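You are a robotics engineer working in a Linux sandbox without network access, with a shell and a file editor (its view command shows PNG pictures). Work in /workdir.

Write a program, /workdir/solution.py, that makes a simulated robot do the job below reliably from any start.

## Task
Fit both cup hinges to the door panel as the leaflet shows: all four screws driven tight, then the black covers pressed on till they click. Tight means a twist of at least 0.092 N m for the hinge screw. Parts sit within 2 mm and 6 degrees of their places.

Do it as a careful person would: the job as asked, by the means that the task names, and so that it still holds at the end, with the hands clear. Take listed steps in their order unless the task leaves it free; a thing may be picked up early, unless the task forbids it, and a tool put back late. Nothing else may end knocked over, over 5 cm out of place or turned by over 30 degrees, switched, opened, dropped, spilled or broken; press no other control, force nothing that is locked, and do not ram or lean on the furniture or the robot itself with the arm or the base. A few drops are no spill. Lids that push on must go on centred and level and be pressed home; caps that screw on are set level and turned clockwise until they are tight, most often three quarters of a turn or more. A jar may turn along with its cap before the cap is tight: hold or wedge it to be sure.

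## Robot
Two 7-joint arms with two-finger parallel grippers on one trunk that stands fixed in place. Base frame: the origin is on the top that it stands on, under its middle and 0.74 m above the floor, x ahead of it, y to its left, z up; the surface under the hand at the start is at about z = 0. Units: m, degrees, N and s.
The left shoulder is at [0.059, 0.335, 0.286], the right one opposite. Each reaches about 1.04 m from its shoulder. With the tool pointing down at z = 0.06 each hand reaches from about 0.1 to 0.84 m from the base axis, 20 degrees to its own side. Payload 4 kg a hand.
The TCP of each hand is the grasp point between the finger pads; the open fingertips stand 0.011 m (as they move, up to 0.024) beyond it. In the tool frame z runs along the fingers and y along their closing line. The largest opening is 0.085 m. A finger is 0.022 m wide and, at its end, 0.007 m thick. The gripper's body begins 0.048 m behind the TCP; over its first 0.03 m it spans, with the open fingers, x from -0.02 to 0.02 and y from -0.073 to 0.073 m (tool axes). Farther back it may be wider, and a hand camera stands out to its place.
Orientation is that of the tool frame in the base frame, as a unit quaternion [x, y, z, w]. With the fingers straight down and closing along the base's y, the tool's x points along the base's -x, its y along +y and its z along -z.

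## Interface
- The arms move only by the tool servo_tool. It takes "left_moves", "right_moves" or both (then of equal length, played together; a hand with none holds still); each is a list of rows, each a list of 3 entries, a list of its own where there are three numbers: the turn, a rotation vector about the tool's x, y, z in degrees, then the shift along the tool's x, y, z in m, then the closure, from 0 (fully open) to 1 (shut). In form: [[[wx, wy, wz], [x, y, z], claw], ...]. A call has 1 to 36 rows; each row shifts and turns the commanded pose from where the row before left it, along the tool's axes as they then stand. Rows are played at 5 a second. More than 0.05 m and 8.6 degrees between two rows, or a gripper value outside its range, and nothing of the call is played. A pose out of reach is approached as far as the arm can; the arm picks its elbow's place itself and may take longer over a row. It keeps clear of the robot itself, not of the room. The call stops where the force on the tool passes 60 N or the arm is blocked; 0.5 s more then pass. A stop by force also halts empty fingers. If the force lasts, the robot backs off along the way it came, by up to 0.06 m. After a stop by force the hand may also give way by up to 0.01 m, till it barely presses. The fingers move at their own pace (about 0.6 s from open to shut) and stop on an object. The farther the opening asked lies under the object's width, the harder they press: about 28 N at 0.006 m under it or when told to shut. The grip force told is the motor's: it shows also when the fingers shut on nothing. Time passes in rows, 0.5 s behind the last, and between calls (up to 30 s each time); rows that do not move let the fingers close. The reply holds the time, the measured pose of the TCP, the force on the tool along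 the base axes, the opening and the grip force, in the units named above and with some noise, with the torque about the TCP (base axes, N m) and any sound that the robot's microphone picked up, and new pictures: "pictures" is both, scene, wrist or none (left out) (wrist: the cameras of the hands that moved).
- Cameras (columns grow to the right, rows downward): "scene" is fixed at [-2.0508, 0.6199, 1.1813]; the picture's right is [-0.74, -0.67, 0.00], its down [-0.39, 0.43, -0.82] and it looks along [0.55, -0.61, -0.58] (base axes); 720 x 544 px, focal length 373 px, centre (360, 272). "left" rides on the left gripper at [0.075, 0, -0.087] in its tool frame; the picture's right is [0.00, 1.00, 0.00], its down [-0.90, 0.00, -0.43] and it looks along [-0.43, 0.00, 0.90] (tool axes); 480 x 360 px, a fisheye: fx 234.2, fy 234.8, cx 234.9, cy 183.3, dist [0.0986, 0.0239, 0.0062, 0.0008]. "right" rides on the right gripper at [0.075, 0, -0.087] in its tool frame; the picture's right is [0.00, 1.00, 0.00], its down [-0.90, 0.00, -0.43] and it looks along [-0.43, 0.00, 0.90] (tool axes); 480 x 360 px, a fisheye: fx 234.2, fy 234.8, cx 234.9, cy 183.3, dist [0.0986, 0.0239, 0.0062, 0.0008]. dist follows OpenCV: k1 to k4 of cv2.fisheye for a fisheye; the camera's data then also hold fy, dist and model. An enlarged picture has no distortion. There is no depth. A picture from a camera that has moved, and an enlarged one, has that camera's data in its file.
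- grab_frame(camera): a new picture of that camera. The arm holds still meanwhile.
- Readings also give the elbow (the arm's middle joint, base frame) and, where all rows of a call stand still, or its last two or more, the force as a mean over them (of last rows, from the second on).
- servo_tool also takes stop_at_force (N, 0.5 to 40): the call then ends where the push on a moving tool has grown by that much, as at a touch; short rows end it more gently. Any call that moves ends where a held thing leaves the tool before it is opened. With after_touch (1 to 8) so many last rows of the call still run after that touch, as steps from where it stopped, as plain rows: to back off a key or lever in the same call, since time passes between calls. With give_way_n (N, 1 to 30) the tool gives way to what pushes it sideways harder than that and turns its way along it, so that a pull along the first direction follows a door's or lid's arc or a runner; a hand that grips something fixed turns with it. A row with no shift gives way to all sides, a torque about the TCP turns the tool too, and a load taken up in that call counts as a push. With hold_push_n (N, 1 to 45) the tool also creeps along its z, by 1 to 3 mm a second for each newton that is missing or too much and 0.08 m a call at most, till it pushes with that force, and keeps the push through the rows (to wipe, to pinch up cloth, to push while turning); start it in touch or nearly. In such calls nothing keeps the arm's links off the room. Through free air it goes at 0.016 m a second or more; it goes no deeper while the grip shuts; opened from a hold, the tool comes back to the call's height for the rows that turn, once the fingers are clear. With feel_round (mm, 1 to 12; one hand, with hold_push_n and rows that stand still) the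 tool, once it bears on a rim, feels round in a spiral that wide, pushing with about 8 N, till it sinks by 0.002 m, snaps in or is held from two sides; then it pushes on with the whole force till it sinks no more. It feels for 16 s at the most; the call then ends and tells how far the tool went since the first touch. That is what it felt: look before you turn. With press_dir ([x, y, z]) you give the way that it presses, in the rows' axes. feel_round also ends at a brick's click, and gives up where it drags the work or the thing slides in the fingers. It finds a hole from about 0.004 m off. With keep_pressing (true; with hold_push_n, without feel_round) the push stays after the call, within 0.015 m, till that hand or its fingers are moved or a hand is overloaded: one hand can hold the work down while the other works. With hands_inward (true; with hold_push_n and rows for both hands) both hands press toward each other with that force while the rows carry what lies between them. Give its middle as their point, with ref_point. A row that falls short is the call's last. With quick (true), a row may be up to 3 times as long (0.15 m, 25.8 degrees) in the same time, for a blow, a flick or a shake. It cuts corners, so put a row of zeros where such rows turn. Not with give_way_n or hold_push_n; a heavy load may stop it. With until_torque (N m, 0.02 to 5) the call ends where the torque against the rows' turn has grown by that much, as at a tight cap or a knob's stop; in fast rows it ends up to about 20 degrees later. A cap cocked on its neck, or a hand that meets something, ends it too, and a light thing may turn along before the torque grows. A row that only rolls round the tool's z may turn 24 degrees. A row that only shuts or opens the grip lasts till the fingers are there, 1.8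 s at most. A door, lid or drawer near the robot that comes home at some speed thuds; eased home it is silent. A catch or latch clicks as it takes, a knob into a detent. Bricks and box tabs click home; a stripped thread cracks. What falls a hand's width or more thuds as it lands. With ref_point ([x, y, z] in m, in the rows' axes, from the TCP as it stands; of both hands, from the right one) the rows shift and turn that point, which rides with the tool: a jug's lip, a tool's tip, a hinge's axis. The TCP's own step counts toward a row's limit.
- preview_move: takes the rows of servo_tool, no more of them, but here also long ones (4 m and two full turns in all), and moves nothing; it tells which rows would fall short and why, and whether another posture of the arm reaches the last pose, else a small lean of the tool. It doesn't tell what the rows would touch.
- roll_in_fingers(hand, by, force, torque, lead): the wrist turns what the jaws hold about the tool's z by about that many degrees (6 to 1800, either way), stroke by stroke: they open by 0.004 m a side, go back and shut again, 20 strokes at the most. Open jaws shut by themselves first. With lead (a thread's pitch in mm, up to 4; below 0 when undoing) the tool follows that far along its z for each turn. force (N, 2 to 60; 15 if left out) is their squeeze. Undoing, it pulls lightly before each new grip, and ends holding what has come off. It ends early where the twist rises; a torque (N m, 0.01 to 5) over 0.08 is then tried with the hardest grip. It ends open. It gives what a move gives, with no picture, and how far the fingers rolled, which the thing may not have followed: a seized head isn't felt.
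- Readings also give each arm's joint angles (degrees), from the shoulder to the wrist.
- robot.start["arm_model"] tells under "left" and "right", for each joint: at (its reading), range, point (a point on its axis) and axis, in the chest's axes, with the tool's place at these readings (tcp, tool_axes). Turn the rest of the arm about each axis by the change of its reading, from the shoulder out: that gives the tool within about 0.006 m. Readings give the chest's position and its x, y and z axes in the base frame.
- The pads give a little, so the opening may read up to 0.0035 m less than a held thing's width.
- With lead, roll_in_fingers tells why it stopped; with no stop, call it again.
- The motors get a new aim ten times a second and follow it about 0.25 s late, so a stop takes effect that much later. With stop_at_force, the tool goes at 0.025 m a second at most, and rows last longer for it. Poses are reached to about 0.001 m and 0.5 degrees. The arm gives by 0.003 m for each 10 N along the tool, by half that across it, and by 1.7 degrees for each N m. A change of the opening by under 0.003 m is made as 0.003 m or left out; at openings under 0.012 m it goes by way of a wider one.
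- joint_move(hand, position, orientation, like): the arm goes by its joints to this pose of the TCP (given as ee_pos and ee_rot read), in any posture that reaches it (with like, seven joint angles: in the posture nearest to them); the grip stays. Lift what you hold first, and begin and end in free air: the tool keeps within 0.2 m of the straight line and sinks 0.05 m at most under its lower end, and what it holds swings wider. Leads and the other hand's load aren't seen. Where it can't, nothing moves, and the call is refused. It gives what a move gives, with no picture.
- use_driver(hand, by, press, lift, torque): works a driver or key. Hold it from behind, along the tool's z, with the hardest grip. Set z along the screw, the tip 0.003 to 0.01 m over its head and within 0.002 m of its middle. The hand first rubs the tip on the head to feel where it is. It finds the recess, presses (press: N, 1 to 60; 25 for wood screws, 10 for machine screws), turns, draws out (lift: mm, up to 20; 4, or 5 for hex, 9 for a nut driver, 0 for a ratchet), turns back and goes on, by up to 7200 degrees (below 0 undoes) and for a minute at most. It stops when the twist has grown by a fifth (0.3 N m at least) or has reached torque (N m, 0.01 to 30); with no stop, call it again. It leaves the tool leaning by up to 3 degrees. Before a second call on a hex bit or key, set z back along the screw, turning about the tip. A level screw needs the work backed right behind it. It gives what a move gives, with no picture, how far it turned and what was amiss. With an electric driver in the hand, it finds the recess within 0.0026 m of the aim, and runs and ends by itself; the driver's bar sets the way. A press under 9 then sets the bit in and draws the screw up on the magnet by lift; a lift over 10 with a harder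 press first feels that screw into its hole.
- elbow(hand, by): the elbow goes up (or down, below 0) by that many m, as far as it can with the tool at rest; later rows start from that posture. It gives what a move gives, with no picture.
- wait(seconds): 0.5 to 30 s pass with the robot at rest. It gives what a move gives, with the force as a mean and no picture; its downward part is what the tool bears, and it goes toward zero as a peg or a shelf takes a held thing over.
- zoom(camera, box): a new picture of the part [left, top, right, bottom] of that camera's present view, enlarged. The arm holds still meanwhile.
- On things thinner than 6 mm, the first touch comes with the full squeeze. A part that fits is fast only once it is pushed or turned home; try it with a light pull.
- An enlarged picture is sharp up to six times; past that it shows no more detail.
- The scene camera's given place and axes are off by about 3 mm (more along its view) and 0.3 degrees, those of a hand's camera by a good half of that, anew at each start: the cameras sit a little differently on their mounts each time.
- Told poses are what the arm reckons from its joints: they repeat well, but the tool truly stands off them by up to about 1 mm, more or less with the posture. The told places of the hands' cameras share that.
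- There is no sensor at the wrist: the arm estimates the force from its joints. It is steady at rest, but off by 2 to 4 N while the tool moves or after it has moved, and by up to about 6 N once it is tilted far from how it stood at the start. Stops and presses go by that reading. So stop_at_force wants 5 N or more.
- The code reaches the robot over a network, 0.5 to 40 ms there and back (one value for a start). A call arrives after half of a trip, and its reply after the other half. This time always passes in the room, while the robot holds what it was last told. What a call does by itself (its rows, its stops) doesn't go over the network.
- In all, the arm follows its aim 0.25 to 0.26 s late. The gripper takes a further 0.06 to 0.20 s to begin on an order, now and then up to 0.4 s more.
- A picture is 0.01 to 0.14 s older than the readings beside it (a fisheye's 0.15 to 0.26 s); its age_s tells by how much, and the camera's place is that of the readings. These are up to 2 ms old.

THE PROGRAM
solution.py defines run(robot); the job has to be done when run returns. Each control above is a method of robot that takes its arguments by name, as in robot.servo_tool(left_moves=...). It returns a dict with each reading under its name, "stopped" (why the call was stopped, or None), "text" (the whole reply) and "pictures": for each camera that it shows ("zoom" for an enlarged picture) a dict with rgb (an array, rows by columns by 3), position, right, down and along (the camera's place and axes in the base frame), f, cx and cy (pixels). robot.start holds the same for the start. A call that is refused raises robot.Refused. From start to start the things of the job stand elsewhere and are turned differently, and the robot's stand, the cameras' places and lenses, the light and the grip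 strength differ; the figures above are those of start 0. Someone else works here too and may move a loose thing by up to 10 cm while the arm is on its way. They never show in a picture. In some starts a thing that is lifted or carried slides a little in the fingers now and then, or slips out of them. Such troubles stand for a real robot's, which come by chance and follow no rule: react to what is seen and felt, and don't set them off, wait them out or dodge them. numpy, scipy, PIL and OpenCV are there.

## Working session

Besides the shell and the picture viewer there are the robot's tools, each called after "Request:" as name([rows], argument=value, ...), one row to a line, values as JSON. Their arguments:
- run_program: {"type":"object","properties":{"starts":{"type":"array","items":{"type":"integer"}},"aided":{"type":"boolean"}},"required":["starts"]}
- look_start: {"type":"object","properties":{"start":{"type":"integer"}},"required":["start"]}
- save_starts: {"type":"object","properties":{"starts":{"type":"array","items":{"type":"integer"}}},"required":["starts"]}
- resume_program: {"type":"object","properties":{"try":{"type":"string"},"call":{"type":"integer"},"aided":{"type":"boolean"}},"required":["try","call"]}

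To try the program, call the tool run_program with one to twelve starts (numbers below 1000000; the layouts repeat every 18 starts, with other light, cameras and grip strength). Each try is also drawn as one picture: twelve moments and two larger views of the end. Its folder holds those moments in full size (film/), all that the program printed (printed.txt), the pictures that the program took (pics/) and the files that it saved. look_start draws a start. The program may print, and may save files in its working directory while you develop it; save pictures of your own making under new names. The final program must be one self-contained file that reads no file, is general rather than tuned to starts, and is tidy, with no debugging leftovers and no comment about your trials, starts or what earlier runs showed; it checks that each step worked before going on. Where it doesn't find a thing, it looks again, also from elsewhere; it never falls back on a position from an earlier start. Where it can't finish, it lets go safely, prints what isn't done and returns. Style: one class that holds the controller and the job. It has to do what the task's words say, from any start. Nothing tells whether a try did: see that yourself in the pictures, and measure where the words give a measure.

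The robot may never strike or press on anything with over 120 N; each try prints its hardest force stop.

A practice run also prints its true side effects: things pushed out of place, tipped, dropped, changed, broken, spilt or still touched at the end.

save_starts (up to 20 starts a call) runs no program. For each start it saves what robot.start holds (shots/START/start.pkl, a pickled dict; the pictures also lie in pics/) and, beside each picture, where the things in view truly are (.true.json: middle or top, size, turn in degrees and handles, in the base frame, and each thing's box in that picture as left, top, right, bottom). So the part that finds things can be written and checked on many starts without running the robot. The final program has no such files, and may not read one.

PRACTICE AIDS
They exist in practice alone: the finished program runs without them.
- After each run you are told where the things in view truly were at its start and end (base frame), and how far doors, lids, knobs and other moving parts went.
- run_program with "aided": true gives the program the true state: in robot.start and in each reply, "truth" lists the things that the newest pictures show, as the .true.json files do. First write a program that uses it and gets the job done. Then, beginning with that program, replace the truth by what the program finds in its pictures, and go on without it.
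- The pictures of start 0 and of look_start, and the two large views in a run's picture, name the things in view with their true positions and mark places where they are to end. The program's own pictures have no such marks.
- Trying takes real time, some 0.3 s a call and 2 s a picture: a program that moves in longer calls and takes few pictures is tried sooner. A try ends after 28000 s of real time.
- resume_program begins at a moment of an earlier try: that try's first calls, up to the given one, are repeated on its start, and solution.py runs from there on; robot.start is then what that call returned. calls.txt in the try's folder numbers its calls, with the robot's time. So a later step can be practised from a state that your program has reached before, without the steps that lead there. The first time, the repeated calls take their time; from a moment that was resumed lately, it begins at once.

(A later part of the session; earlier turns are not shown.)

Request:
run_program(starts=[148,149,150,151,152,153,154,155,156,157,158,159], aided=true)

```text
start 148: the program ran to its end; ended at 882 s after 543 calls; force stops 0; side effects: none; picture: runs/044_start148/film.png
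truly, at the start (base frame, m): laminated door panel middle [0.341, 0.177, 0.009], turned -88.0 degrees; cup hinge middle [0.085, -0.13, 0.038], turned -148.0 degrees; cup hinge middle [0.203, -0.133, 0.038], turned 159.0 degrees; hinge screw middle [0.445, -0.011, 0.003], turned 73.0 degrees; hinge screw middle [0.168, 0.036, 0.003], turned 176.0 degrees; hinge screw middle [0.116, 0.084, 0.004], turned -178.0 degrees; hinge screw middle [0.209, -0.082, 0.003], turned -155.0 degrees; hinge cover middle [0.302, -0.064, 0.005], turned 174.0 degrees; hinge cover middle [0.342, -0.128, 0.005], turned 19.0 degrees; electric cross screwdriver middle [0.43, 0.382, 0.159], turned 0.0 degrees; door hinges leaflet middle [0.581, 0.107, 0.133], turned -88.0 degrees; way bar (green end pushed in: it drives in; red: o middle [0.43, 0.377, 0.108], slid to 0.005 (shut -0.005, open 0.005); plywood drawer bottom middle [0.472, -0.27, 0.084], turned -90.0 degrees; electric cross screwdriver shaft middle [0.43, 0.383, 0.055], turned to -0.0 degrees (shut 0.0, open 360.0); tool block middle [0.43, 0.383, 0.035], turned 0.0 degrees; long divider middle [0.439, -0.27, 0.032], turned -90.0 degrees
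truly, at the end (base frame, m): laminated door panel middle [0.34, 0.176, 0.009], turned -89.0 degrees; cup hinge middle [0.419, 0.093, 0.044], turned -88.0 degrees; cup hinge middle [0.415, 0.263, 0.044], turned -89.0 degrees; hinge screw middle [0.406, 0.24, 0.015], turned 130.0 degrees; hinge screw middle [0.406, 0.285, 0.015], turned 158.0 degrees; hinge cover middle [0.41, 0.093, 0.023], turned 92.0 degrees; hinge cover middle [0.406, 0.263, 0.023], turned 91.0 degrees; oak drawer front middle [0.239, -0.515, 0.031], turned -90.0 degrees; left drawer side middle [0.381, -0.68, 0.031], turned -92.0 degrees; electric cross screwdriver middle [0.431, 0.382, 0.159], turned 0.0 degrees; cross screwdriver middle [0.35, 0.463, 0.015], turned 0.0 degrees; tool block middle [0.428, 0.383, 0.035], turned 0.0 degrees
truly, parts that move: way bar (green end pushed in: it drives in; red: o slides from -5 (shut) to 5 (open) mm: 5 at the start, 5 to 5 on the way, 5 at the end; electric cross screwdriver shaft turns from 0 (shut) to 360 (open) degrees: -0 at the start, -7530.6 to -0 on the way, -7530.6 at the end
sim 882.5 real 1012 calls [543, 117]

start 149: the program ran to its end; ended at 1290 s after 848 calls; force stops 0; side effects: none; picture: runs/044_start149/film.png
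truly, at the start (base frame, m): laminated door panel middle [0.359, 0.565, 0.009], turned -90.0 degrees; cup hinge middle [0.357, 0.361, 0.038], turned 47.0 degrees; cup hinge middle [0.468, 0.302, 0.038], turned -101.0 degrees; hinge screw middle [0.145, 0.502, 0.003], turned 146.0 degrees; hinge screw middle [0.294, 0.363, 0.004], turned 149.0 degrees; hinge screw middle [0.159, 0.461, 0.003], turned 79.0 degrees; hinge cover middle [0.253, 0.287, 0.005], turned -95.0 degrees; hinge cover middle [0.228, 0.362, 0.005], turned 0.0 degrees; plywood drawer bottom middle [0.472, 0.13, 0.084], turned -90.0 degrees; door hinges leaflet middle [0.618, 0.606, 0.133], turned -90.0 degrees; short divider middle [0.367, 0.13, 0.032], turned -90.0 degrees; electric cross screwdriver middle [0.43, 0.782, 0.159], turned 0.0 degrees; long divider middle [0.403, 0.13, 0.032], turned -90.0 degrees; short divider middle [0.331, 0.13, 0.032], turned -90.0 degrees; long divider middle [0.439, 0.13, 0.032], turned -90.0 degrees; short divider middle [0.295, 0.13, 0.032], turned -90.0 degrees
truly, at the end (base frame, m): laminated door panel middle [0.358, 0.566, 0.009], turned -90.0 degrees; cup hinge middle [0.435, 0.481, 0.044], turned -91.0 degrees; cup hinge middle [0.436, 0.651, 0.044], turned -91.0 degrees; hinge screw middle [0.426, 0.628, 0.015], turned 99.0 degrees; hinge screw middle [0.427, 0.673, 0.015], turned 158.0 degrees; hinge cover middle [0.425, 0.481, 0.023], turned 89.0 degrees; hinge cover middle [0.427, 0.651, 0.023], turned 89.0 degrees; electric cross screwdriver middle [0.431, 0.783, 0.159], turned 0.0 degrees; screw block middle [0.195, 0.565, 0.008], turned -90.0 degrees; electric cross screwdriver shaft middle [0.429, 0.782, 0.055], turned to -7587.9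 degrees (shut 0.0, open 360.0); tool block middle [0.429, 0.782, 0.035], turned 0.0 degrees; cross screwdriver middle [0.35, 0.863, 0.015], turned 0.0 degrees; door hinges leaflet middle [0.618, 0.606, 0.133], turned -90.0 degrees
truly, parts that move: way bar (green end pushed in: it drives in; red: o slides from -5 (shut) to 5 (open) mm: 5 at the start, 5 to 5 on the way, 5 at the end; electric cross screwdriver shaft turns from 0 (shut) to 360 (open) degrees: -0 at the start, -7587.9 to -0 on the way, -7587.9 at the end
Trying to find the panel and the parts: not all that stands round the panel was found.
Trying to set the right screw of the right hinge: the screw did not go in.
Trying to set the right screw of the right hinge: the screw did not go in.
Trying to set the right screw of the right hinge: the screw did not go in.
Trying to set the left screw of the right hinge: no way to take the screw was found.
sim 1290.4 real 1483 calls [848, 181]

start 150: the program ran to its end; ended at 1017 s after 612 calls; force stops 0; side effects: none; picture: runs/044_start150/film.png
truly, at the start (base frame, m): laminated door panel middle [0.355, 0.065, 0.009], turned -86.0 degrees; cup hinge middle [0.53, -0.207, 0.038], turned 61.0 degrees; cup hinge middle [0.427, -0.214, 0.038], turned -16.0 degrees; hinge screw middle [0.121, -0.012, 0.003], turned -81.0 degrees; hinge screw middle [0.11, 0.125, 0.003], turned 150.0 degrees; hinge screw middle [0.257, -0.143, 0.004], turned -20.0 degrees; hinge screw middle [0.371, -0.123, 0.003], turned 90.0 degrees; hinge cover middle [0.131, -0.156, 0.005], turned 28.0 degrees; hinge cover middle [0.34, -0.204, 0.005], turned 50.0 degrees; plywood drawer bottom middle [0.472, -0.37, 0.084], turned -90.0 degrees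; electric cross screwdriver middle [0.43, 0.282, 0.159], turned 0.0 degrees; door hinges leaflet middle [0.626, 0.071, 0.133], turned -89.0 degrees; way bar (green end pushed in: it drives in; red: o middle [0.43, 0.277, 0.108], slid to 0.005 (shut -0.005, open 0.005); long divider middle [0.439, -0.37, 0.032], turned -90.0 degrees; long divider middle [0.403, -0.37, 0.032], turned -90.0 degrees; short divider middle [0.367, -0.37, 0.032], turned -90.0 degrees
truly, at the end (base frame, m): laminated door panel middle [0.355, 0.063, 0.009], turned -86.0 degrees; cup hinge middle [0.426, 0.153, 0.044], turned -85.0 degrees; cup hinge middle [0.438, -0.016, 0.044], turned -86.0 degrees; hinge screw middle [0.415, 0.175, 0.015], turned 44.0 degrees; hinge screw middle [0.418, 0.13, 0.015], turned -165.0 degrees; hinge cover middle [0.417, 0.152, 0.023], turned 95.0 degrees; hinge cover middle [0.429, -0.017, 0.023], turned 94.0 degrees; oak drawer front middle [0.239, -0.615, 0.031], turned -90.0 degrees; left drawer side middle [0.381, -0.78, 0.031], turned -92.0 degrees; short divider middle [0.295, -0.37, 0.032], turned -90.0 degrees; short divider middle [0.331, -0.37, 0.032], turned -90.0 degrees; short divider middle [0.367, -0.37, 0.032], turned -90.0 degrees; electric cross screwdriver middle [0.431, 0.283, 0.159], turned 0.0 degrees; plywood drawer bottom middle [0.472, -0.37, 0.084], turned -90.0 degrees; long divider middle [0.403, -0.37, 0.032], turned -90.0 degrees; cross screwdriver middle [0.35, 0.363, 0.015], turned 0.0 degrees
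truly, parts that move: way bar (green end pushed in: it drives in; red: o slides from -5 (shut) to 5 (open) mm: 5 at the start, 5 to 5 on the way, 5 at the end; electric cross screwdriver shaft turns from 0 (shut) to 360 (open) degrees: -0 at the start, -7468.5 to -0 on the way, -7468.4 at the end
sim 1016.6 real 1169 calls [612, 128]

start 151: the program ran to its end; ended at 1124 s after 709 calls; force stops 0; side effects: none; picture: runs/044_start151/film.png
truly, at the start (base frame, m): laminated door panel middle [0.24, 0.076, 0.009], turned -89.0 degrees; cup hinge middle [0.156, -0.174, 0.038], turned -87.0 degrees; cup hinge middle [0.309, -0.145, 0.038], turned -133.0 degrees; hinge screw middle [0.233, -0.106, 0.003], turned -91.0 degrees; hinge screw middle [0.228, -0.241, 0.003], turned -22.0 degrees; hinge cover middle [0.029, -0.098, 0.005], turned 32.0 degrees; hinge cover middle [0.378, -0.167, 0.005], turned 77.0 degrees; plywood drawer bottom middle [0.372, -0.37, 0.084], turned -90.0 degrees; door hinges leaflet middle [0.529, 0.065, 0.133], turned -90.0 degrees; long divider middle [0.339, -0.37, 0.032], turned -90.0 degrees; long divider middle [0.303, -0.37, 0.032], turned -90.0 degrees; short divider middle [0.267, -0.37, 0.032], turned -90.0 degrees; divider rack middle [0.285, -0.37, 0.013], turned -90.0 degrees; short divider middle [0.231, -0.37, 0.032], turned -90.0 degrees; dovetailed drawer leaflet middle [0.539, -0.69, 0.133], turned -90.0 degrees; short divider middle [0.195, -0.37, 0.032], turned -90.0 degrees
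truly, at the end (base frame, m): laminated door panel middle [0.239, 0.077, 0.009], turned -89.0 degrees; cup hinge middle [0.318, -0.007, 0.044], turned -90.0 degrees; cup hinge middle [0.315, 0.163, 0.044], turned -89.0 degrees; hinge screw middle [0.306, 0.14, 0.015], turned -137.0 degrees; hinge screw middle [0.305, 0.185, 0.015], turned 39.0 degrees; hinge cover middle [0.306, 0.163, 0.023], turned 91.0 degrees; hinge cover middle [0.309, -0.007, 0.023], turned 91.0 degrees; oak drawer front middle [0.139, -0.615, 0.031], turned -90.0 degrees; left drawer side middle [0.281, -0.78, 0.031], turned -92.0 degrees; dovetailed drawer leaflet middle [0.539, -0.69, 0.133], turned -90.0 degrees; plywood drawer bottom middle [0.372, -0.37, 0.084], turned -90.0 degrees; short divider middle [0.267, -0.37, 0.032], turned -90.0 degrees; short divider middle [0.231, -0.37, 0.032], turned -90.0 degrees; long divider middle [0.303, -0.37, 0.032], turned -90.0 degrees; long divider middle [0.339, -0.37, 0.032], turned -90.0 degrees; short divider middle [0.195, -0.37, 0.032], turned -90.0 degrees
truly, parts that move: way bar (green end pushed in: it drives in; red: o slides from -5 (shut) to 5 (open) mm: 5 at the start, 5 to 5 on the way, 5 at the end; electric cross screwdriver shaft turns from 0 (shut) to 360 (open) degrees: -0 at the start, -7829.6 to -0 on the way, -7829.6 at the end
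Trying to set the left screw of the right hinge: the screw slipped out of the fingers.
sim 1123.7 real 1247 calls [709, 140]

start 152: the program ran to its end; ended at 1103 s after 697 calls; force stops 0; side effects: none; picture: runs/044_start152/film.png
truly, at the start (base frame, m): laminated door panel middle [0.297, 0.123, 0.009], turned -91.0 degrees; cup hinge middle [0.199, -0.105, 0.038], turned -174.0 degrees; cup hinge middle [0.12, -0.127, 0.038], turned -3.0 degrees; hinge screw middle [0.279, -0.091, 0.003], turned -80.0 degrees; hinge screw middle [0.093, 0.104, 0.003], turned -114.0 degrees; hinge screw middle [0.182, -0.169, 0.003], turned 145.0 degrees; hinge screw middle [0.448, -0.042, 0.003], turned 23.0 degrees; hinge cover middle [0.099, -0.064, 0.005], turned -17.0 degrees; hinge cover middle [0.337, -0.091, 0.005], turned 99.0 degrees; electric cross screwdriver middle [0.38, 0.332, 0.159], turned 0.0 degrees; way bar (green end pushed in: it drives in; red: o middle [0.38, 0.327, 0.108], slid to 0.005 (shut -0.005, open 0.005); plywood drawer bottom middle [0.422, -0.32, 0.084], turned -90.0 degrees; door hinges leaflet middle [0.579, 0.115, 0.133], turned -90.0 degrees; electric cross screwdriver shaft middle [0.38, 0.333, 0.055], turned to -0.0 degrees (shut 0.0, open 360.0); long divider middle [0.389, -0.32, 0.032], turned -90.0 degrees; tool block middle [0.38, 0.333, 0.035], turned 0.0 degrees
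truly, at the end (base frame, m): laminated door panel middle [0.296, 0.122, 0.009], turned -91.0 degrees; cup hinge middle [0.374, 0.206, 0.044], turned -90.0 degrees; cup hinge middle [0.372, 0.036, 0.044], turned -91.0 degrees; hinge screw middle [0.365, 0.228, 0.015], turned 71.0 degrees; hinge screw middle [0.365, 0.183, 0.015], turned -172.0 degrees; hinge cover middle [0.363, 0.036, 0.023], turned -91.0 degrees; hinge cover middle [0.365, 0.206, 0.023], turned 90.0 degrees; oak drawer front middle [0.189, -0.565, 0.031], turned -90.0 degrees; left drawer side middle [0.331, -0.73, 0.031], turned -92.0 degrees; cross screwdriver middle [0.3, 0.413, 0.015], turned 0.0 degrees; dovetailed drawer leaflet middle [0.589, -0.64, 0.133], turned -90.0 degrees; plywood drawer bottom middle [0.422, -0.32, 0.084], turned -90.0 degrees; short divider middle [0.281, -0.32, 0.032], turned -90.0 degrees; short divider middle [0.245, -0.32, 0.032], turned -90.0 degrees; short divider middle [0.317, -0.32, 0.032], turned -90.0 degrees
truly, parts that move: way bar (green end pushed in: it drives in; red: o slides from -5 (shut) to 5 (open) mm: 5 at the start, 5 to 5 on the way, 5 at the end; electric cross screwdriver shaft turns from 0 (shut) to 360 (open) degrees: -0 at the start, -7544 to -0 on the way, -7544 at the end
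Trying to set the right screw of the left hinge: the screw slipped out of the fingers.
Trying to set the right screw of the left hinge: the screw did not go in.
Trying to put the driver back: the driver did not go in.
sim 1103.3 real 1254 calls [697, 143]

start 153: the program ran to its end; ended at 1064 s after 679 calls; force stops 0; side effects: none; picture: runs/044_start153/film.png
truly, at the start (base frame, m): laminated door panel middle [0.331, 0.083, 0.009], turned -90.0 degrees; cup hinge middle [0.272, -0.194, 0.038], turned -8.0 degrees; cup hinge middle [0.471, -0.146, 0.038], turned 69.0 degrees; hinge screw middle [0.178, -0.122, 0.003], turned 104.0 degrees; hinge screw middle [0.301, -0.11, 0.003], turned 122.0 degrees; hinge screw middle [0.137, 0.002, 0.003], turned -150.0 degrees; hinge screw middle [0.205, -0.209, 0.003], turned 106.0 degrees; hinge cover middle [0.386, -0.169, 0.005], turned 3.0 degrees; hinge cover middle [0.118, -0.06, 0.005], turned 8.0 degrees; electric cross screwdriver middle [0.43, 0.282, 0.159], turned 0.0 degrees; way bar (green end pushed in: it drives in; red: o middle [0.43, 0.277, 0.108], slid to 0.005 (shut -0.005, open 0.005); door hinges leaflet middle [0.625, 0.103, 0.133], turned -89.0 degrees; electric cross screwdriver shaft middle [0.43, 0.283, 0.055], turned to -0.0 degrees (shut 0.0, open 360.0); plywood drawer bottom middle [0.472, -0.37, 0.084], turned -90.0 degrees; tool block middle [0.43, 0.283, 0.035], turned 0.0 degrees; long divider middle [0.403, -0.37, 0.032], turned -90.0 degrees
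truly, at the end (base frame, m): laminated door panel middle [0.33, 0.082, 0.009], turned -90.0 degrees; cup hinge middle [0.407, -0.004, 0.044], turned -90.0 degrees; cup hinge middle [0.408, 0.166, 0.044], turned -90.0 degrees; hinge screw middle [0.398, 0.189, 0.015], turned -145.0 degrees; hinge screw middle [0.398, 0.144, 0.015], turned 161.0 degrees; hinge cover middle [0.397, -0.004, 0.023], turned -90.0 degrees; hinge cover middle [0.399, 0.166, 0.023], turned -90.0 degrees; oak drawer front middle [0.239, -0.615, 0.031], turned -90.0 degrees; left drawer side middle [0.381, -0.78, 0.031], turned -92.0 degrees; short divider middle [0.295, -0.37, 0.032], turned -90.0 degrees; short divider middle [0.331, -0.37, 0.032], turned -90.0 degrees; short divider middle [0.367, -0.37, 0.032], turned -90.0 degrees; plywood drawer bottom middle [0.472, -0.37, 0.084], turned -90.0 degrees; electric cross screwdriver middle [0.429, 0.283, 0.159], turned 0.0 degrees; long divider middle [0.403, -0.37, 0.032], turned -90.0 degrees; cross screwdriver middle [0.35, 0.363, 0.015], turned 0.0 degrees
truly, parts that move: way bar (green end pushed in: it drives in; red: o slides from -5 (shut) to 5 (open) mm: 5 at the start, 5 to 5 on the way, 5 at the end; electric cross screwdriver shaft turns from 0 (shut) to 360 (open) degrees: -0 at the start, -7596.5 to -0 on the way, -7596.5 at the end
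Trying to fit the right hinge: the hinge did not sit well in the fingers.
Trying to set the right screw of the right hinge: the screw slipped out of the fingers.
Trying to set the right screw of the left hinge: the screw did not go in.
sim 1064.1 real 1200 calls [679, 139]

start 154: the program ran to its end; ended at 1066 s after 653 calls; force stops 0; side effects: none; picture: runs/044_start154/film.png
truly, at the start (base frame, m): laminated door panel middle [0.386, 0.063, 0.009], turned -84.0 degrees; cup hinge middle [0.4, -0.194, 0.038], turned -17.0 degrees; cup hinge middle [0.556, -0.211, 0.038], turned 119.0 degrees; hinge screw middle [0.293, -0.193, 0.003], turned -23.0 degrees; hinge screw middle [0.129, 0.133, 0.003], turned -103.0 degrees; hinge screw middle [0.203, -0.168, 0.003], turned 28.0 degrees; hinge screw middle [0.15, -0.045, 0.003], turned 135.0 degrees; hinge cover middle [0.218, -0.055, 0.005], turned -157.0 degrees; hinge cover middle [0.278, -0.18, 0.005], turned -113.0 degrees; electric cross screwdriver middle [0.43, 0.282, 0.159], turned 0.0 degrees; way bar (green end pushed in: it drives in; red: o middle [0.43, 0.277, 0.108], slid to 0.005 (shut -0.005, open 0.005); plywood drawer bottom middle [0.472, -0.37, 0.084], turned -90.0 degrees; electric cross screwdriver shaft middle [0.43, 0.283, 0.055], turned to -0.0 degrees (shut 0.0, open 360.0); door hinges leaflet middle [0.622, 0.091, 0.133], turned -88.0 degrees; long divider middle [0.439, -0.37, 0.032], turned -90.0 degrees; tool block middle [0.43, 0.283, 0.035], turned 0.0 degrees
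truly, at the end (base frame, m): laminated door panel middle [0.386, 0.062, 0.009], turned -84.0 degrees; cup hinge middle [0.472, -0.014, 0.044], turned -84.0 degrees; cup hinge middle [0.455, 0.155, 0.044], turned -84.0 degrees; hinge screw middle [0.443, 0.176, 0.015], turned 77.0 degrees; hinge screw middle [0.448, 0.131, 0.015], turned 132.0 degrees; hinge screw middle [0.465, -0.038, 0.015], turned 137.0 degrees; hinge cover middle [0.446, 0.154, 0.023], turned 96.0 degrees; hinge cover middle [0.463, -0.015, 0.023], turned -85.0 degrees; oak drawer front middle [0.239, -0.615, 0.031], turned -90.0 degrees; left drawer side middle [0.381, -0.78, 0.031], turned -92.0 degrees; short divider middle [0.295, -0.37, 0.032], turned -90.0 degrees; short divider middle [0.331, -0.37, 0.032], turned -90.0 degrees; short divider middle [0.367, -0.37, 0.032], turned -90.0 degrees; electric cross screwdriver middle [0.432, 0.283, 0.159], turned 0.0 degrees; plywood drawer bottom middle [0.472, -0.37, 0.084], turned -90.0 degrees; long divider middle [0.403, -0.37, 0.032], turned -90.0 degrees
truly, parts that move: way bar (green end pushed in: it drives in; red: o slides from -5 (shut) to 5 (open) mm: 5 at the start, 5 to 5 on the way, 5 at the end; electric cross screwdriver shaft turns from 0 (shut) to 360 (open) degrees: -0 at the start, -7436.3 to -0 on the way, -7436.3 at the end
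sim 1065.6 real 1219 calls [653, 122]

start 155: the program ran to its end; ended at 1109 s after 686 calls; force stops 0; side effects: none; picture: runs/044_start155/film.png
truly, at the start (base frame, m): laminated door panel middle [0.348, 0.057, 0.009], turned -83.0 degrees; cup hinge middle [0.287, -0.184, 0.038], turned -146.0 degrees; cup hinge middle [0.467, -0.23, 0.038], turned -9.0 degrees; hinge screw middle [0.181, -0.205, 0.003], turned 165.0 degrees; hinge screw middle [0.167, -0.094, 0.003], turned 110.0 degrees; hinge screw middle [0.396, -0.145, 0.003], turned -161.0 degrees; hinge cover middle [0.2, -0.079, 0.005], turned -92.0 degrees; plywood drawer bottom middle [0.472, -0.37, 0.084], turned -90.0 degrees; door hinges leaflet middle [0.607, 0.153, 0.133], turned -88.0 degrees; long divider middle [0.439, -0.37, 0.032], turned -90.0 degrees; electric cross screwdriver middle [0.43, 0.282, 0.159], turned 0.0 degrees; long divider middle [0.403, -0.37, 0.032], turned -90.0 degrees; way bar (green end pushed in: it drives in; red: o middle [0.43, 0.277, 0.108], slid to 0.005 (shut -0.005, open 0.005); short divider middle [0.367, -0.37, 0.032], turned -90.0 degrees; divider rack middle [0.385, -0.37, 0.013], turned -90.0 degrees; short divider middle [0.331, -0.37, 0.032], turned -90.0 degrees
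truly, at the end (base frame, m): laminated door panel middle [0.347, 0.056, 0.009], turned -83.0 degrees; cup hinge middle [0.433, -0.019, 0.044], turned -84.0 degrees; cup hinge middle [0.414, 0.15, 0.044], turned -83.0 degrees; hinge screw middle [0.402, 0.171, 0.015], turned 22.0 degrees; hinge screw middle [0.407, 0.126, 0.015], turned 165.0 degrees; hinge cover middle [0.424, -0.02, 0.023], turned -84.0 degrees; hinge cover middle [0.405, 0.149, 0.023], turned -83.0 degrees; oak drawer front middle [0.239, -0.615, 0.031], turned -90.0 degrees; left drawer side middle [0.381, -0.78, 0.031], turned -92.0 degrees; short divider middle [0.295, -0.37, 0.032], turned -90.0 degrees; short divider middle [0.331, -0.37, 0.032], turned -90.0 degrees; short divider middle [0.367, -0.37, 0.032], turned -90.0 degrees; plywood drawer bottom middle [0.469, -0.37, 0.083], turned -90.0 degrees; electric cross screwdriver middle [0.432, 0.283, 0.159], turned 0.0 degrees; long divider middle [0.403, -0.37, 0.032], turned -90.0 degrees; cross screwdriver middle [0.35, 0.363, 0.015], turned 0.0 degrees
truly, parts that move: way bar (green end pushed in: it drives in; red: o slides from -5 (shut) to 5 (open) mm: 5 at the start, 5 to 5 on the way, 5 at the end; electric cross screwdriver shaft turns from 0 (shut) to 360 (open) degrees: 0 at the start, -7492.3 to 0 on the way, -7492.3 at the end
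Trying to fit the right hinge: the fingers did not get hold of the hinge.
Trying to fit the left hinge: the fingers did not get hold of the hinge.
Trying to fit the left hinge: the hinge slipped out of the fingers.
Trying to press the cover on the left hinge: the cover slipped out of the fingers.
sim 1108.6 real 1231 calls [686, 135]

start 156: the program ran to its end; ended at 1266 s after 744 calls; force stops 0; side effects: none; picture: runs/044_start156/film.png
truly, at the start (base frame, m): laminated door panel middle [0.344, 0.069, 0.009], turned -91.0 degrees; cup hinge middle [0.478, -0.229, 0.038], turned 0.0 degrees; cup hinge middle [0.316, -0.223, 0.038], turned 77.0 degrees; hinge screw middle [0.282, -0.132, 0.004], turned 156.0 degrees; hinge screw middle [0.096, 0.116, 0.003], turned 41.0 degrees; hinge screw middle [0.232, -0.233, 0.003], turned 47.0 degrees; hinge screw middle [0.162, -0.123, 0.003], turned -87.0 degrees; hinge cover middle [0.213, -0.162, 0.005], turned 88.0 degrees; hinge cover middle [0.409, -0.159, 0.005], turned 148.0 degrees; electric cross screwdriver middle [0.43, 0.282, 0.159], turned 0.0 degrees; way bar (green end pushed in: it drives in; red: o middle [0.43, 0.277, 0.108], slid to 0.005 (shut -0.005, open 0.005); plywood drawer bottom middle [0.472, -0.37, 0.084], turned -90.0 degrees; door hinges leaflet middle [0.613, 0.068, 0.133], turned -86.0 degrees; electric cross screwdriver shaft middle [0.43, 0.283, 0.055], turned to -0.0 degrees (shut 0.0, open 360.0); long divider middle [0.439, -0.37, 0.032], turned -90.0 degrees; tool block middle [0.43, 0.283, 0.035], turned 0.0 degrees
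truly, at the end (base frame, m): laminated door panel middle [0.344, 0.069, 0.009], turned -91.0 degrees; cup hinge middle [0.423, 0.152, 0.044], turned -91.0 degrees; cup hinge middle [0.419, -0.018, 0.044], turned -91.0 degrees; hinge screw middle [0.413, 0.129, 0.015], turned 161.0 degrees; hinge screw middle [0.414, 0.174, 0.015], turned -172.0 degrees; hinge cover middle [0.41, -0.018, 0.023], turned 89.0 degrees; hinge cover middle [0.414, 0.152, 0.023], turned 89.0 degrees; oak drawer front middle [0.239, -0.615, 0.031], turned -90.0 degrees; left drawer side middle [0.381, -0.78, 0.031], turned -92.0 degrees; short divider middle [0.295, -0.37, 0.032], turned -90.0 degrees; short divider middle [0.331, -0.37, 0.032], turned -90.0 degrees; short divider middle [0.367, -0.37, 0.032], turned -90.0 degrees; plywood drawer bottom middle [0.472, -0.37, 0.084], turned -90.0 degrees; electric cross screwdriver middle [0.428, 0.28, 0.159], turned 0.0 degrees; long divider middle [0.403, -0.37, 0.032], turned -90.0 degrees; cross screwdriver middle [0.35, 0.363, 0.015], turned 0.0 degrees
truly, parts that move: way bar (green end pushed in: it drives in; red: o slides from -5 (shut) to 5 (open) mm: 5 at the start, 5 to 5 on the way, 5 at the end; electric cross screwdriver shaft turns from 0 (shut) to 360 (open) degrees: -0 at the start, -7552.3 to -0 on the way, -7552.3 at the end
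Trying to fit the right hinge: the hinge slipped out of the fingers.
Trying to set the left screw of the left hinge: the screw slipped out of the fingers.
Trying to set the left screw of the left hinge: no way to take the screw was found.
Trying to set the left screw of the left hinge: the screw slipped out of the fingers.
sim 1265.8 real 1374 calls [744, 147]

start 157: the program ran to its end; ended at 952 s after 596 calls; force stops 0; side effects: none; picture: runs/044_start157/film.png
truly, at the start (base frame, m): laminated door panel middle [0.371, 0.142, 0.009], turned -94.0 degrees; cup hinge middle [0.189, 0.039, 0.038], turned 120.0 degrees; cup hinge middle [0.57, -0.125, 0.038], turned -34.0 degrees; hinge screw middle [0.196, -0.03, 0.003], turned 111.0 degrees; hinge screw middle [0.124, 0.057, 0.014], turned -91.0 degrees; hinge screw middle [0.216, -0.092, 0.003], turned 155.0 degrees; hinge screw middle [0.139, 0.177, 0.003], turned 175.0 degrees; hinge cover middle [0.121, 0.04, 0.005], turned -109.0 degrees; hinge cover middle [0.241, -0.167, 0.005], turned 19.0 degrees; electric cross screwdriver middle [0.43, 0.382, 0.159], turned 0.0 degrees; way bar (green end pushed in: it drives in; red: o middle [0.43, 0.377, 0.108], slid to 0.005 (shut -0.005, open 0.005); plywood drawer bottom middle [0.472, -0.27, 0.084], turned -90.0 degrees; long divider middle [0.439, -0.27, 0.032], turned -90.0 degrees; electric cross screwdriver shaft middle [0.43, 0.383, 0.055], turned to -0.0 degrees (shut 0.0, open 360.0); long divider middle [0.403, -0.27, 0.032], turned -90.0 degrees; short divider middle [0.367, -0.27, 0.032], turned -90.0 degrees
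truly, at the end (base frame, m): laminated door panel middle [0.369, 0.14, 0.009], turned -94.0 degrees; cup hinge middle [0.452, 0.22, 0.044], turned -94.0 degrees; cup hinge middle [0.44, 0.05, 0.044], turned -93.0 degrees; hinge screw middle [0.444, 0.243, 0.015], turned -175.0 degrees; hinge screw middle [0.441, 0.198, 0.015], turned 154.0 degrees; hinge screw middle [0.429, 0.028, 0.015], turned 156.0 degrees; hinge cover middle [0.443, 0.22, 0.023], turned -94.0 degrees; hinge cover middle [0.431, 0.05, 0.023], turned -93.0 degrees; oak drawer front middle [0.239, -0.515, 0.031], turned -90.0 degrees; electric cross screwdriver middle [0.431, 0.383, 0.159], turned 0.0 degrees; left drawer side middle [0.381, -0.68, 0.031], turned -92.0 degrees; way bar (green end pushed in: it drives in; red: o middle [0.43, 0.378, 0.108], slid to 0.005 (shut -0.005, open 0.005); cross screwdriver middle [0.35, 0.463, 0.015], turned 0.0 degrees; electric cross screwdriver shaft middle [0.429, 0.383, 0.055], turned to -7498.0 degrees (shut 0.0, open 360.0); tool block middle [0.429, 0.383, 0.035], turned 0.0 degrees
truly, parts that move: way bar (green end pushed in: it drives in; red: o slides from -5 (shut) to 5 (open) mm: 5 at the start, 5 to 5 on the way, 5 at the end; electric cross screwdriver shaft turns from 0 (shut) to 360 (open) degrees: -0 at the start, -7498 to -0 on the way, -7498 at the end
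Trying to fit the left hinge: the hinge slipped out of the fingers.
sim 952.0 real 1114 calls [596, 126]

start 158: the program ran to its end; ended at 915 s after 543 calls; force stops 0; side effects: none; picture: runs/044_start158/film.png
truly, at the start (base frame, m): laminated door panel middle [0.359, 0.072, 0.009], turned -87.0 degrees; cup hinge middle [0.242, -0.222, 0.038], turned -76.0 degrees; cup hinge middle [0.565, -0.221, 0.038], turned -43.0 degrees; hinge screw middle [0.128, -0.064, 0.003], turned 142.0 degrees; hinge screw middle [0.138, 0.05, 0.003], turned 154.0 degrees; hinge screw middle [0.182, -0.051, 0.003], turned -169.0 degrees; hinge screw middle [0.216, 0.146, 0.004], turned -12.0 degrees; hinge cover middle [0.255, -0.115, 0.005], turned 5.0 degrees; hinge cover middle [0.386, -0.171, 0.005], turned -175.0 degrees; electric cross screwdriver middle [0.43, 0.282, 0.159], turned 0.0 degrees; way bar (green end pushed in: it drives in; red: o middle [0.43, 0.277, 0.108], slid to 0.005 (shut -0.005, open 0.005); plywood drawer bottom middle [0.472, -0.37, 0.084], turned -90.0 degrees; door hinges leaflet middle [0.6, 0.122, 0.133], turned -89.0 degrees; electric cross screwdriver shaft middle [0.43, 0.283, 0.055], turned to -0.0 degrees (shut 0.0, open 360.0); tool block middle [0.43, 0.283, 0.035], turned 0.0 degrees; long divider middle [0.439, -0.37, 0.032], turned -90.0 degrees
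truly, at the end (base frame, m): laminated door panel middle [0.357, 0.072, 0.009], turned -87.0 degrees; cup hinge middle [0.439, -0.009, 0.044], turned -87.0 degrees; cup hinge middle [0.43, 0.16, 0.044], turned -87.0 degrees; hinge screw middle [0.422, 0.138, 0.015], turned 165.0 degrees; hinge screw middle [0.419, 0.182, 0.015], turned 134.0 degrees; hinge cover middle [0.43, -0.01, 0.023], turned -86.0 degrees; hinge cover middle [0.421, 0.16, 0.023], turned 94.0 degrees; oak drawer front middle [0.239, -0.615, 0.031], turned -90.0 degrees; left drawer side middle [0.381, -0.78, 0.031], turned -92.0 degrees; short divider middle [0.295, -0.37, 0.032], turned -90.0 degrees; short divider middle [0.331, -0.37, 0.032], turned -90.0 degrees; short divider middle [0.367, -0.37, 0.032], turned -90.0 degrees; plywood drawer bottom middle [0.472, -0.37, 0.084], turned -90.0 degrees; electric cross screwdriver middle [0.431, 0.281, 0.159], turned 0.0 degrees; long divider middle [0.403, -0.37, 0.032], turned -90.0 degrees; cross screwdriver middle [0.35, 0.363, 0.015], turned 0.0 degrees
truly, parts that move: way bar (green end pushed in: it drives in; red: o slides from -5 (shut) to 5 (open) mm: 5 at the start, 5 to 5 on the way, 5 at the end; electric cross screwdriver shaft turns from 0 (shut) to 360 (open) degrees: -0 at the start, -7602.9 to -0 on the way, -7602.9 at the end
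sim 914.9 real 1030 calls [543, 117]

start 159: the program ran to its end; ended at 1084 s after 639 calls; force stops 0; side effects: none; picture: runs/044_start159/film.png
truly, at the start (base frame, m): laminated door panel middle [0.335, 0.107, 0.009], turned -86.0 degrees; cup hinge middle [0.505, -0.15, 0.038], turned 161.0 degrees; cup hinge middle [0.24, -0.099, 0.038], turned 1.0 degrees; hinge screw middle [0.19, 0.337, 0.003], turned -23.0 degrees; hinge screw middle [0.187, -0.116, 0.003], turned 95.0 degrees; hinge screw middle [0.115, -0.079, 0.003], turned 162.0 degrees; hinge screw middle [0.113, -0.112, 0.003], turned 68.0 degrees; hinge cover middle [0.073, 0.068, 0.005], turned -107.0 degrees; hinge cover middle [0.141, -0.018, 0.005], turned -1.0 degrees; door hinges leaflet middle [0.576, 0.11, 0.133], turned -89.0 degrees; electric cross screwdriver middle [0.38, 0.332, 0.159], turned 0.0 degrees; plywood drawer bottom middle [0.422, -0.32, 0.084], turned -90.0 degrees; way bar (green end pushed in: it drives in; red: o middle [0.38, 0.327, 0.108], slid to 0.005 (shut -0.005, open 0.005); electric cross screwdriver shaft middle [0.38, 0.333, 0.055], turned to -0.0 degrees (shut 0.0, open 360.0); long divider middle [0.389, -0.32, 0.032], turned -90.0 degrees; tool block middle [0.38, 0.333, 0.035], turned 0.0 degrees
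truly, at the end (base frame, m): laminated door panel middle [0.334, 0.106, 0.009], turned -86.0 degrees; cup hinge middle [0.404, 0.197, 0.044], turned -86.0 degrees; cup hinge middle [0.417, 0.028, 0.044], turned -86.0 degrees; hinge screw middle [0.397, 0.174, 0.015], turned 164.0 degrees; hinge screw middle [0.393, 0.219, 0.015], turned 165.0 degrees; hinge cover middle [0.408, 0.027, 0.023], turned -86.0 degrees; hinge cover middle [0.395, 0.196, 0.023], turned 94.0 degrees; oak drawer front middle [0.189, -0.565, 0.031], turned -90.0 degrees; left drawer side middle [0.331, -0.73, 0.031], turned -92.0 degrees; cross screwdriver middle [0.3, 0.413, 0.015], turned 0.0 degrees; dovetailed drawer leaflet middle [0.589, -0.64, 0.133], turned -90.0 degrees; plywood drawer bottom middle [0.422, -0.32, 0.084], turned -90.0 degrees; short divider middle [0.281, -0.32, 0.032], turned -90.0 degrees; short divider middle [0.245, -0.32, 0.032], turned -90.0 degrees; short divider middle [0.317, -0.32, 0.032], turned -90.0 degrees; tool block middle [0.379, 0.333, 0.035], turned 0.0 degrees
truly, parts that move: way bar (green end pushed in: it drives in; red: o slides from -5 (shut) to 5 (open) mm: 5 at the start, 5 to 5 on the way, 5 at the end; electric cross screwdriver shaft turns from 0 (shut) to 360 (open) degrees: -0 at the start, -7721.3 to -0 on the way, -7721.3 at the end
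sim 1084.0 real 1175 calls [639, 121]
```

```bash
cd /workdir && ls && wc -l src/*.py solution.py
```

```text
build.sh
cov.py
dbg1.py
dbg2.py
dbg3.py
dbg4.py
dbg5.py
dbg6.py
dev
dump.py
ed.py
fake.py
fk.sh
geo.py
kin.py
kin_data.pkl
lay.py
lg.sh
lib.py
lp.py
mk_tiles.py
mkres.py
mont.py
old
pics
pk.py
pokes.py
pokes2.py
res.py
runs
screwfits.pk
shots
show.py
solution.py
src
src_ctx10
src_ctx11
src_ctx7
src_ctx8
src_ctx9
st1.py
st2.py
st3.py
start0
sv.py
t1.py
t10.py
t11.py
t11a.py
t11b.py
t11c.py
t11d.py
t12.py
t13.py
t14.py
t15.py
t16.py
t17.py
t18.py
t19.py
t2.py
t20.py
t21.py
t22.py
t23.py
t24.py
t25.py
t26.py
t27.py
t28.py
t29.py
t3.py
t30.py
t31.py
t32.py
t33.py
t34.py
t35.py
t36.py
t37.py
t38.py
t39.py
t4.py
t40.py
t5.py
t6.py
t7.py
t8.py
t9.py
t_kin.py
tr.py
vw.py
   166 src/a_geometry.py
    36 src/b_camera.py
   171 src/c_shapes.py
   291 src/d_match.py
   192 src/e_room.py
   982 src/f_job.py
  1920 solution.py
  3758 total
```

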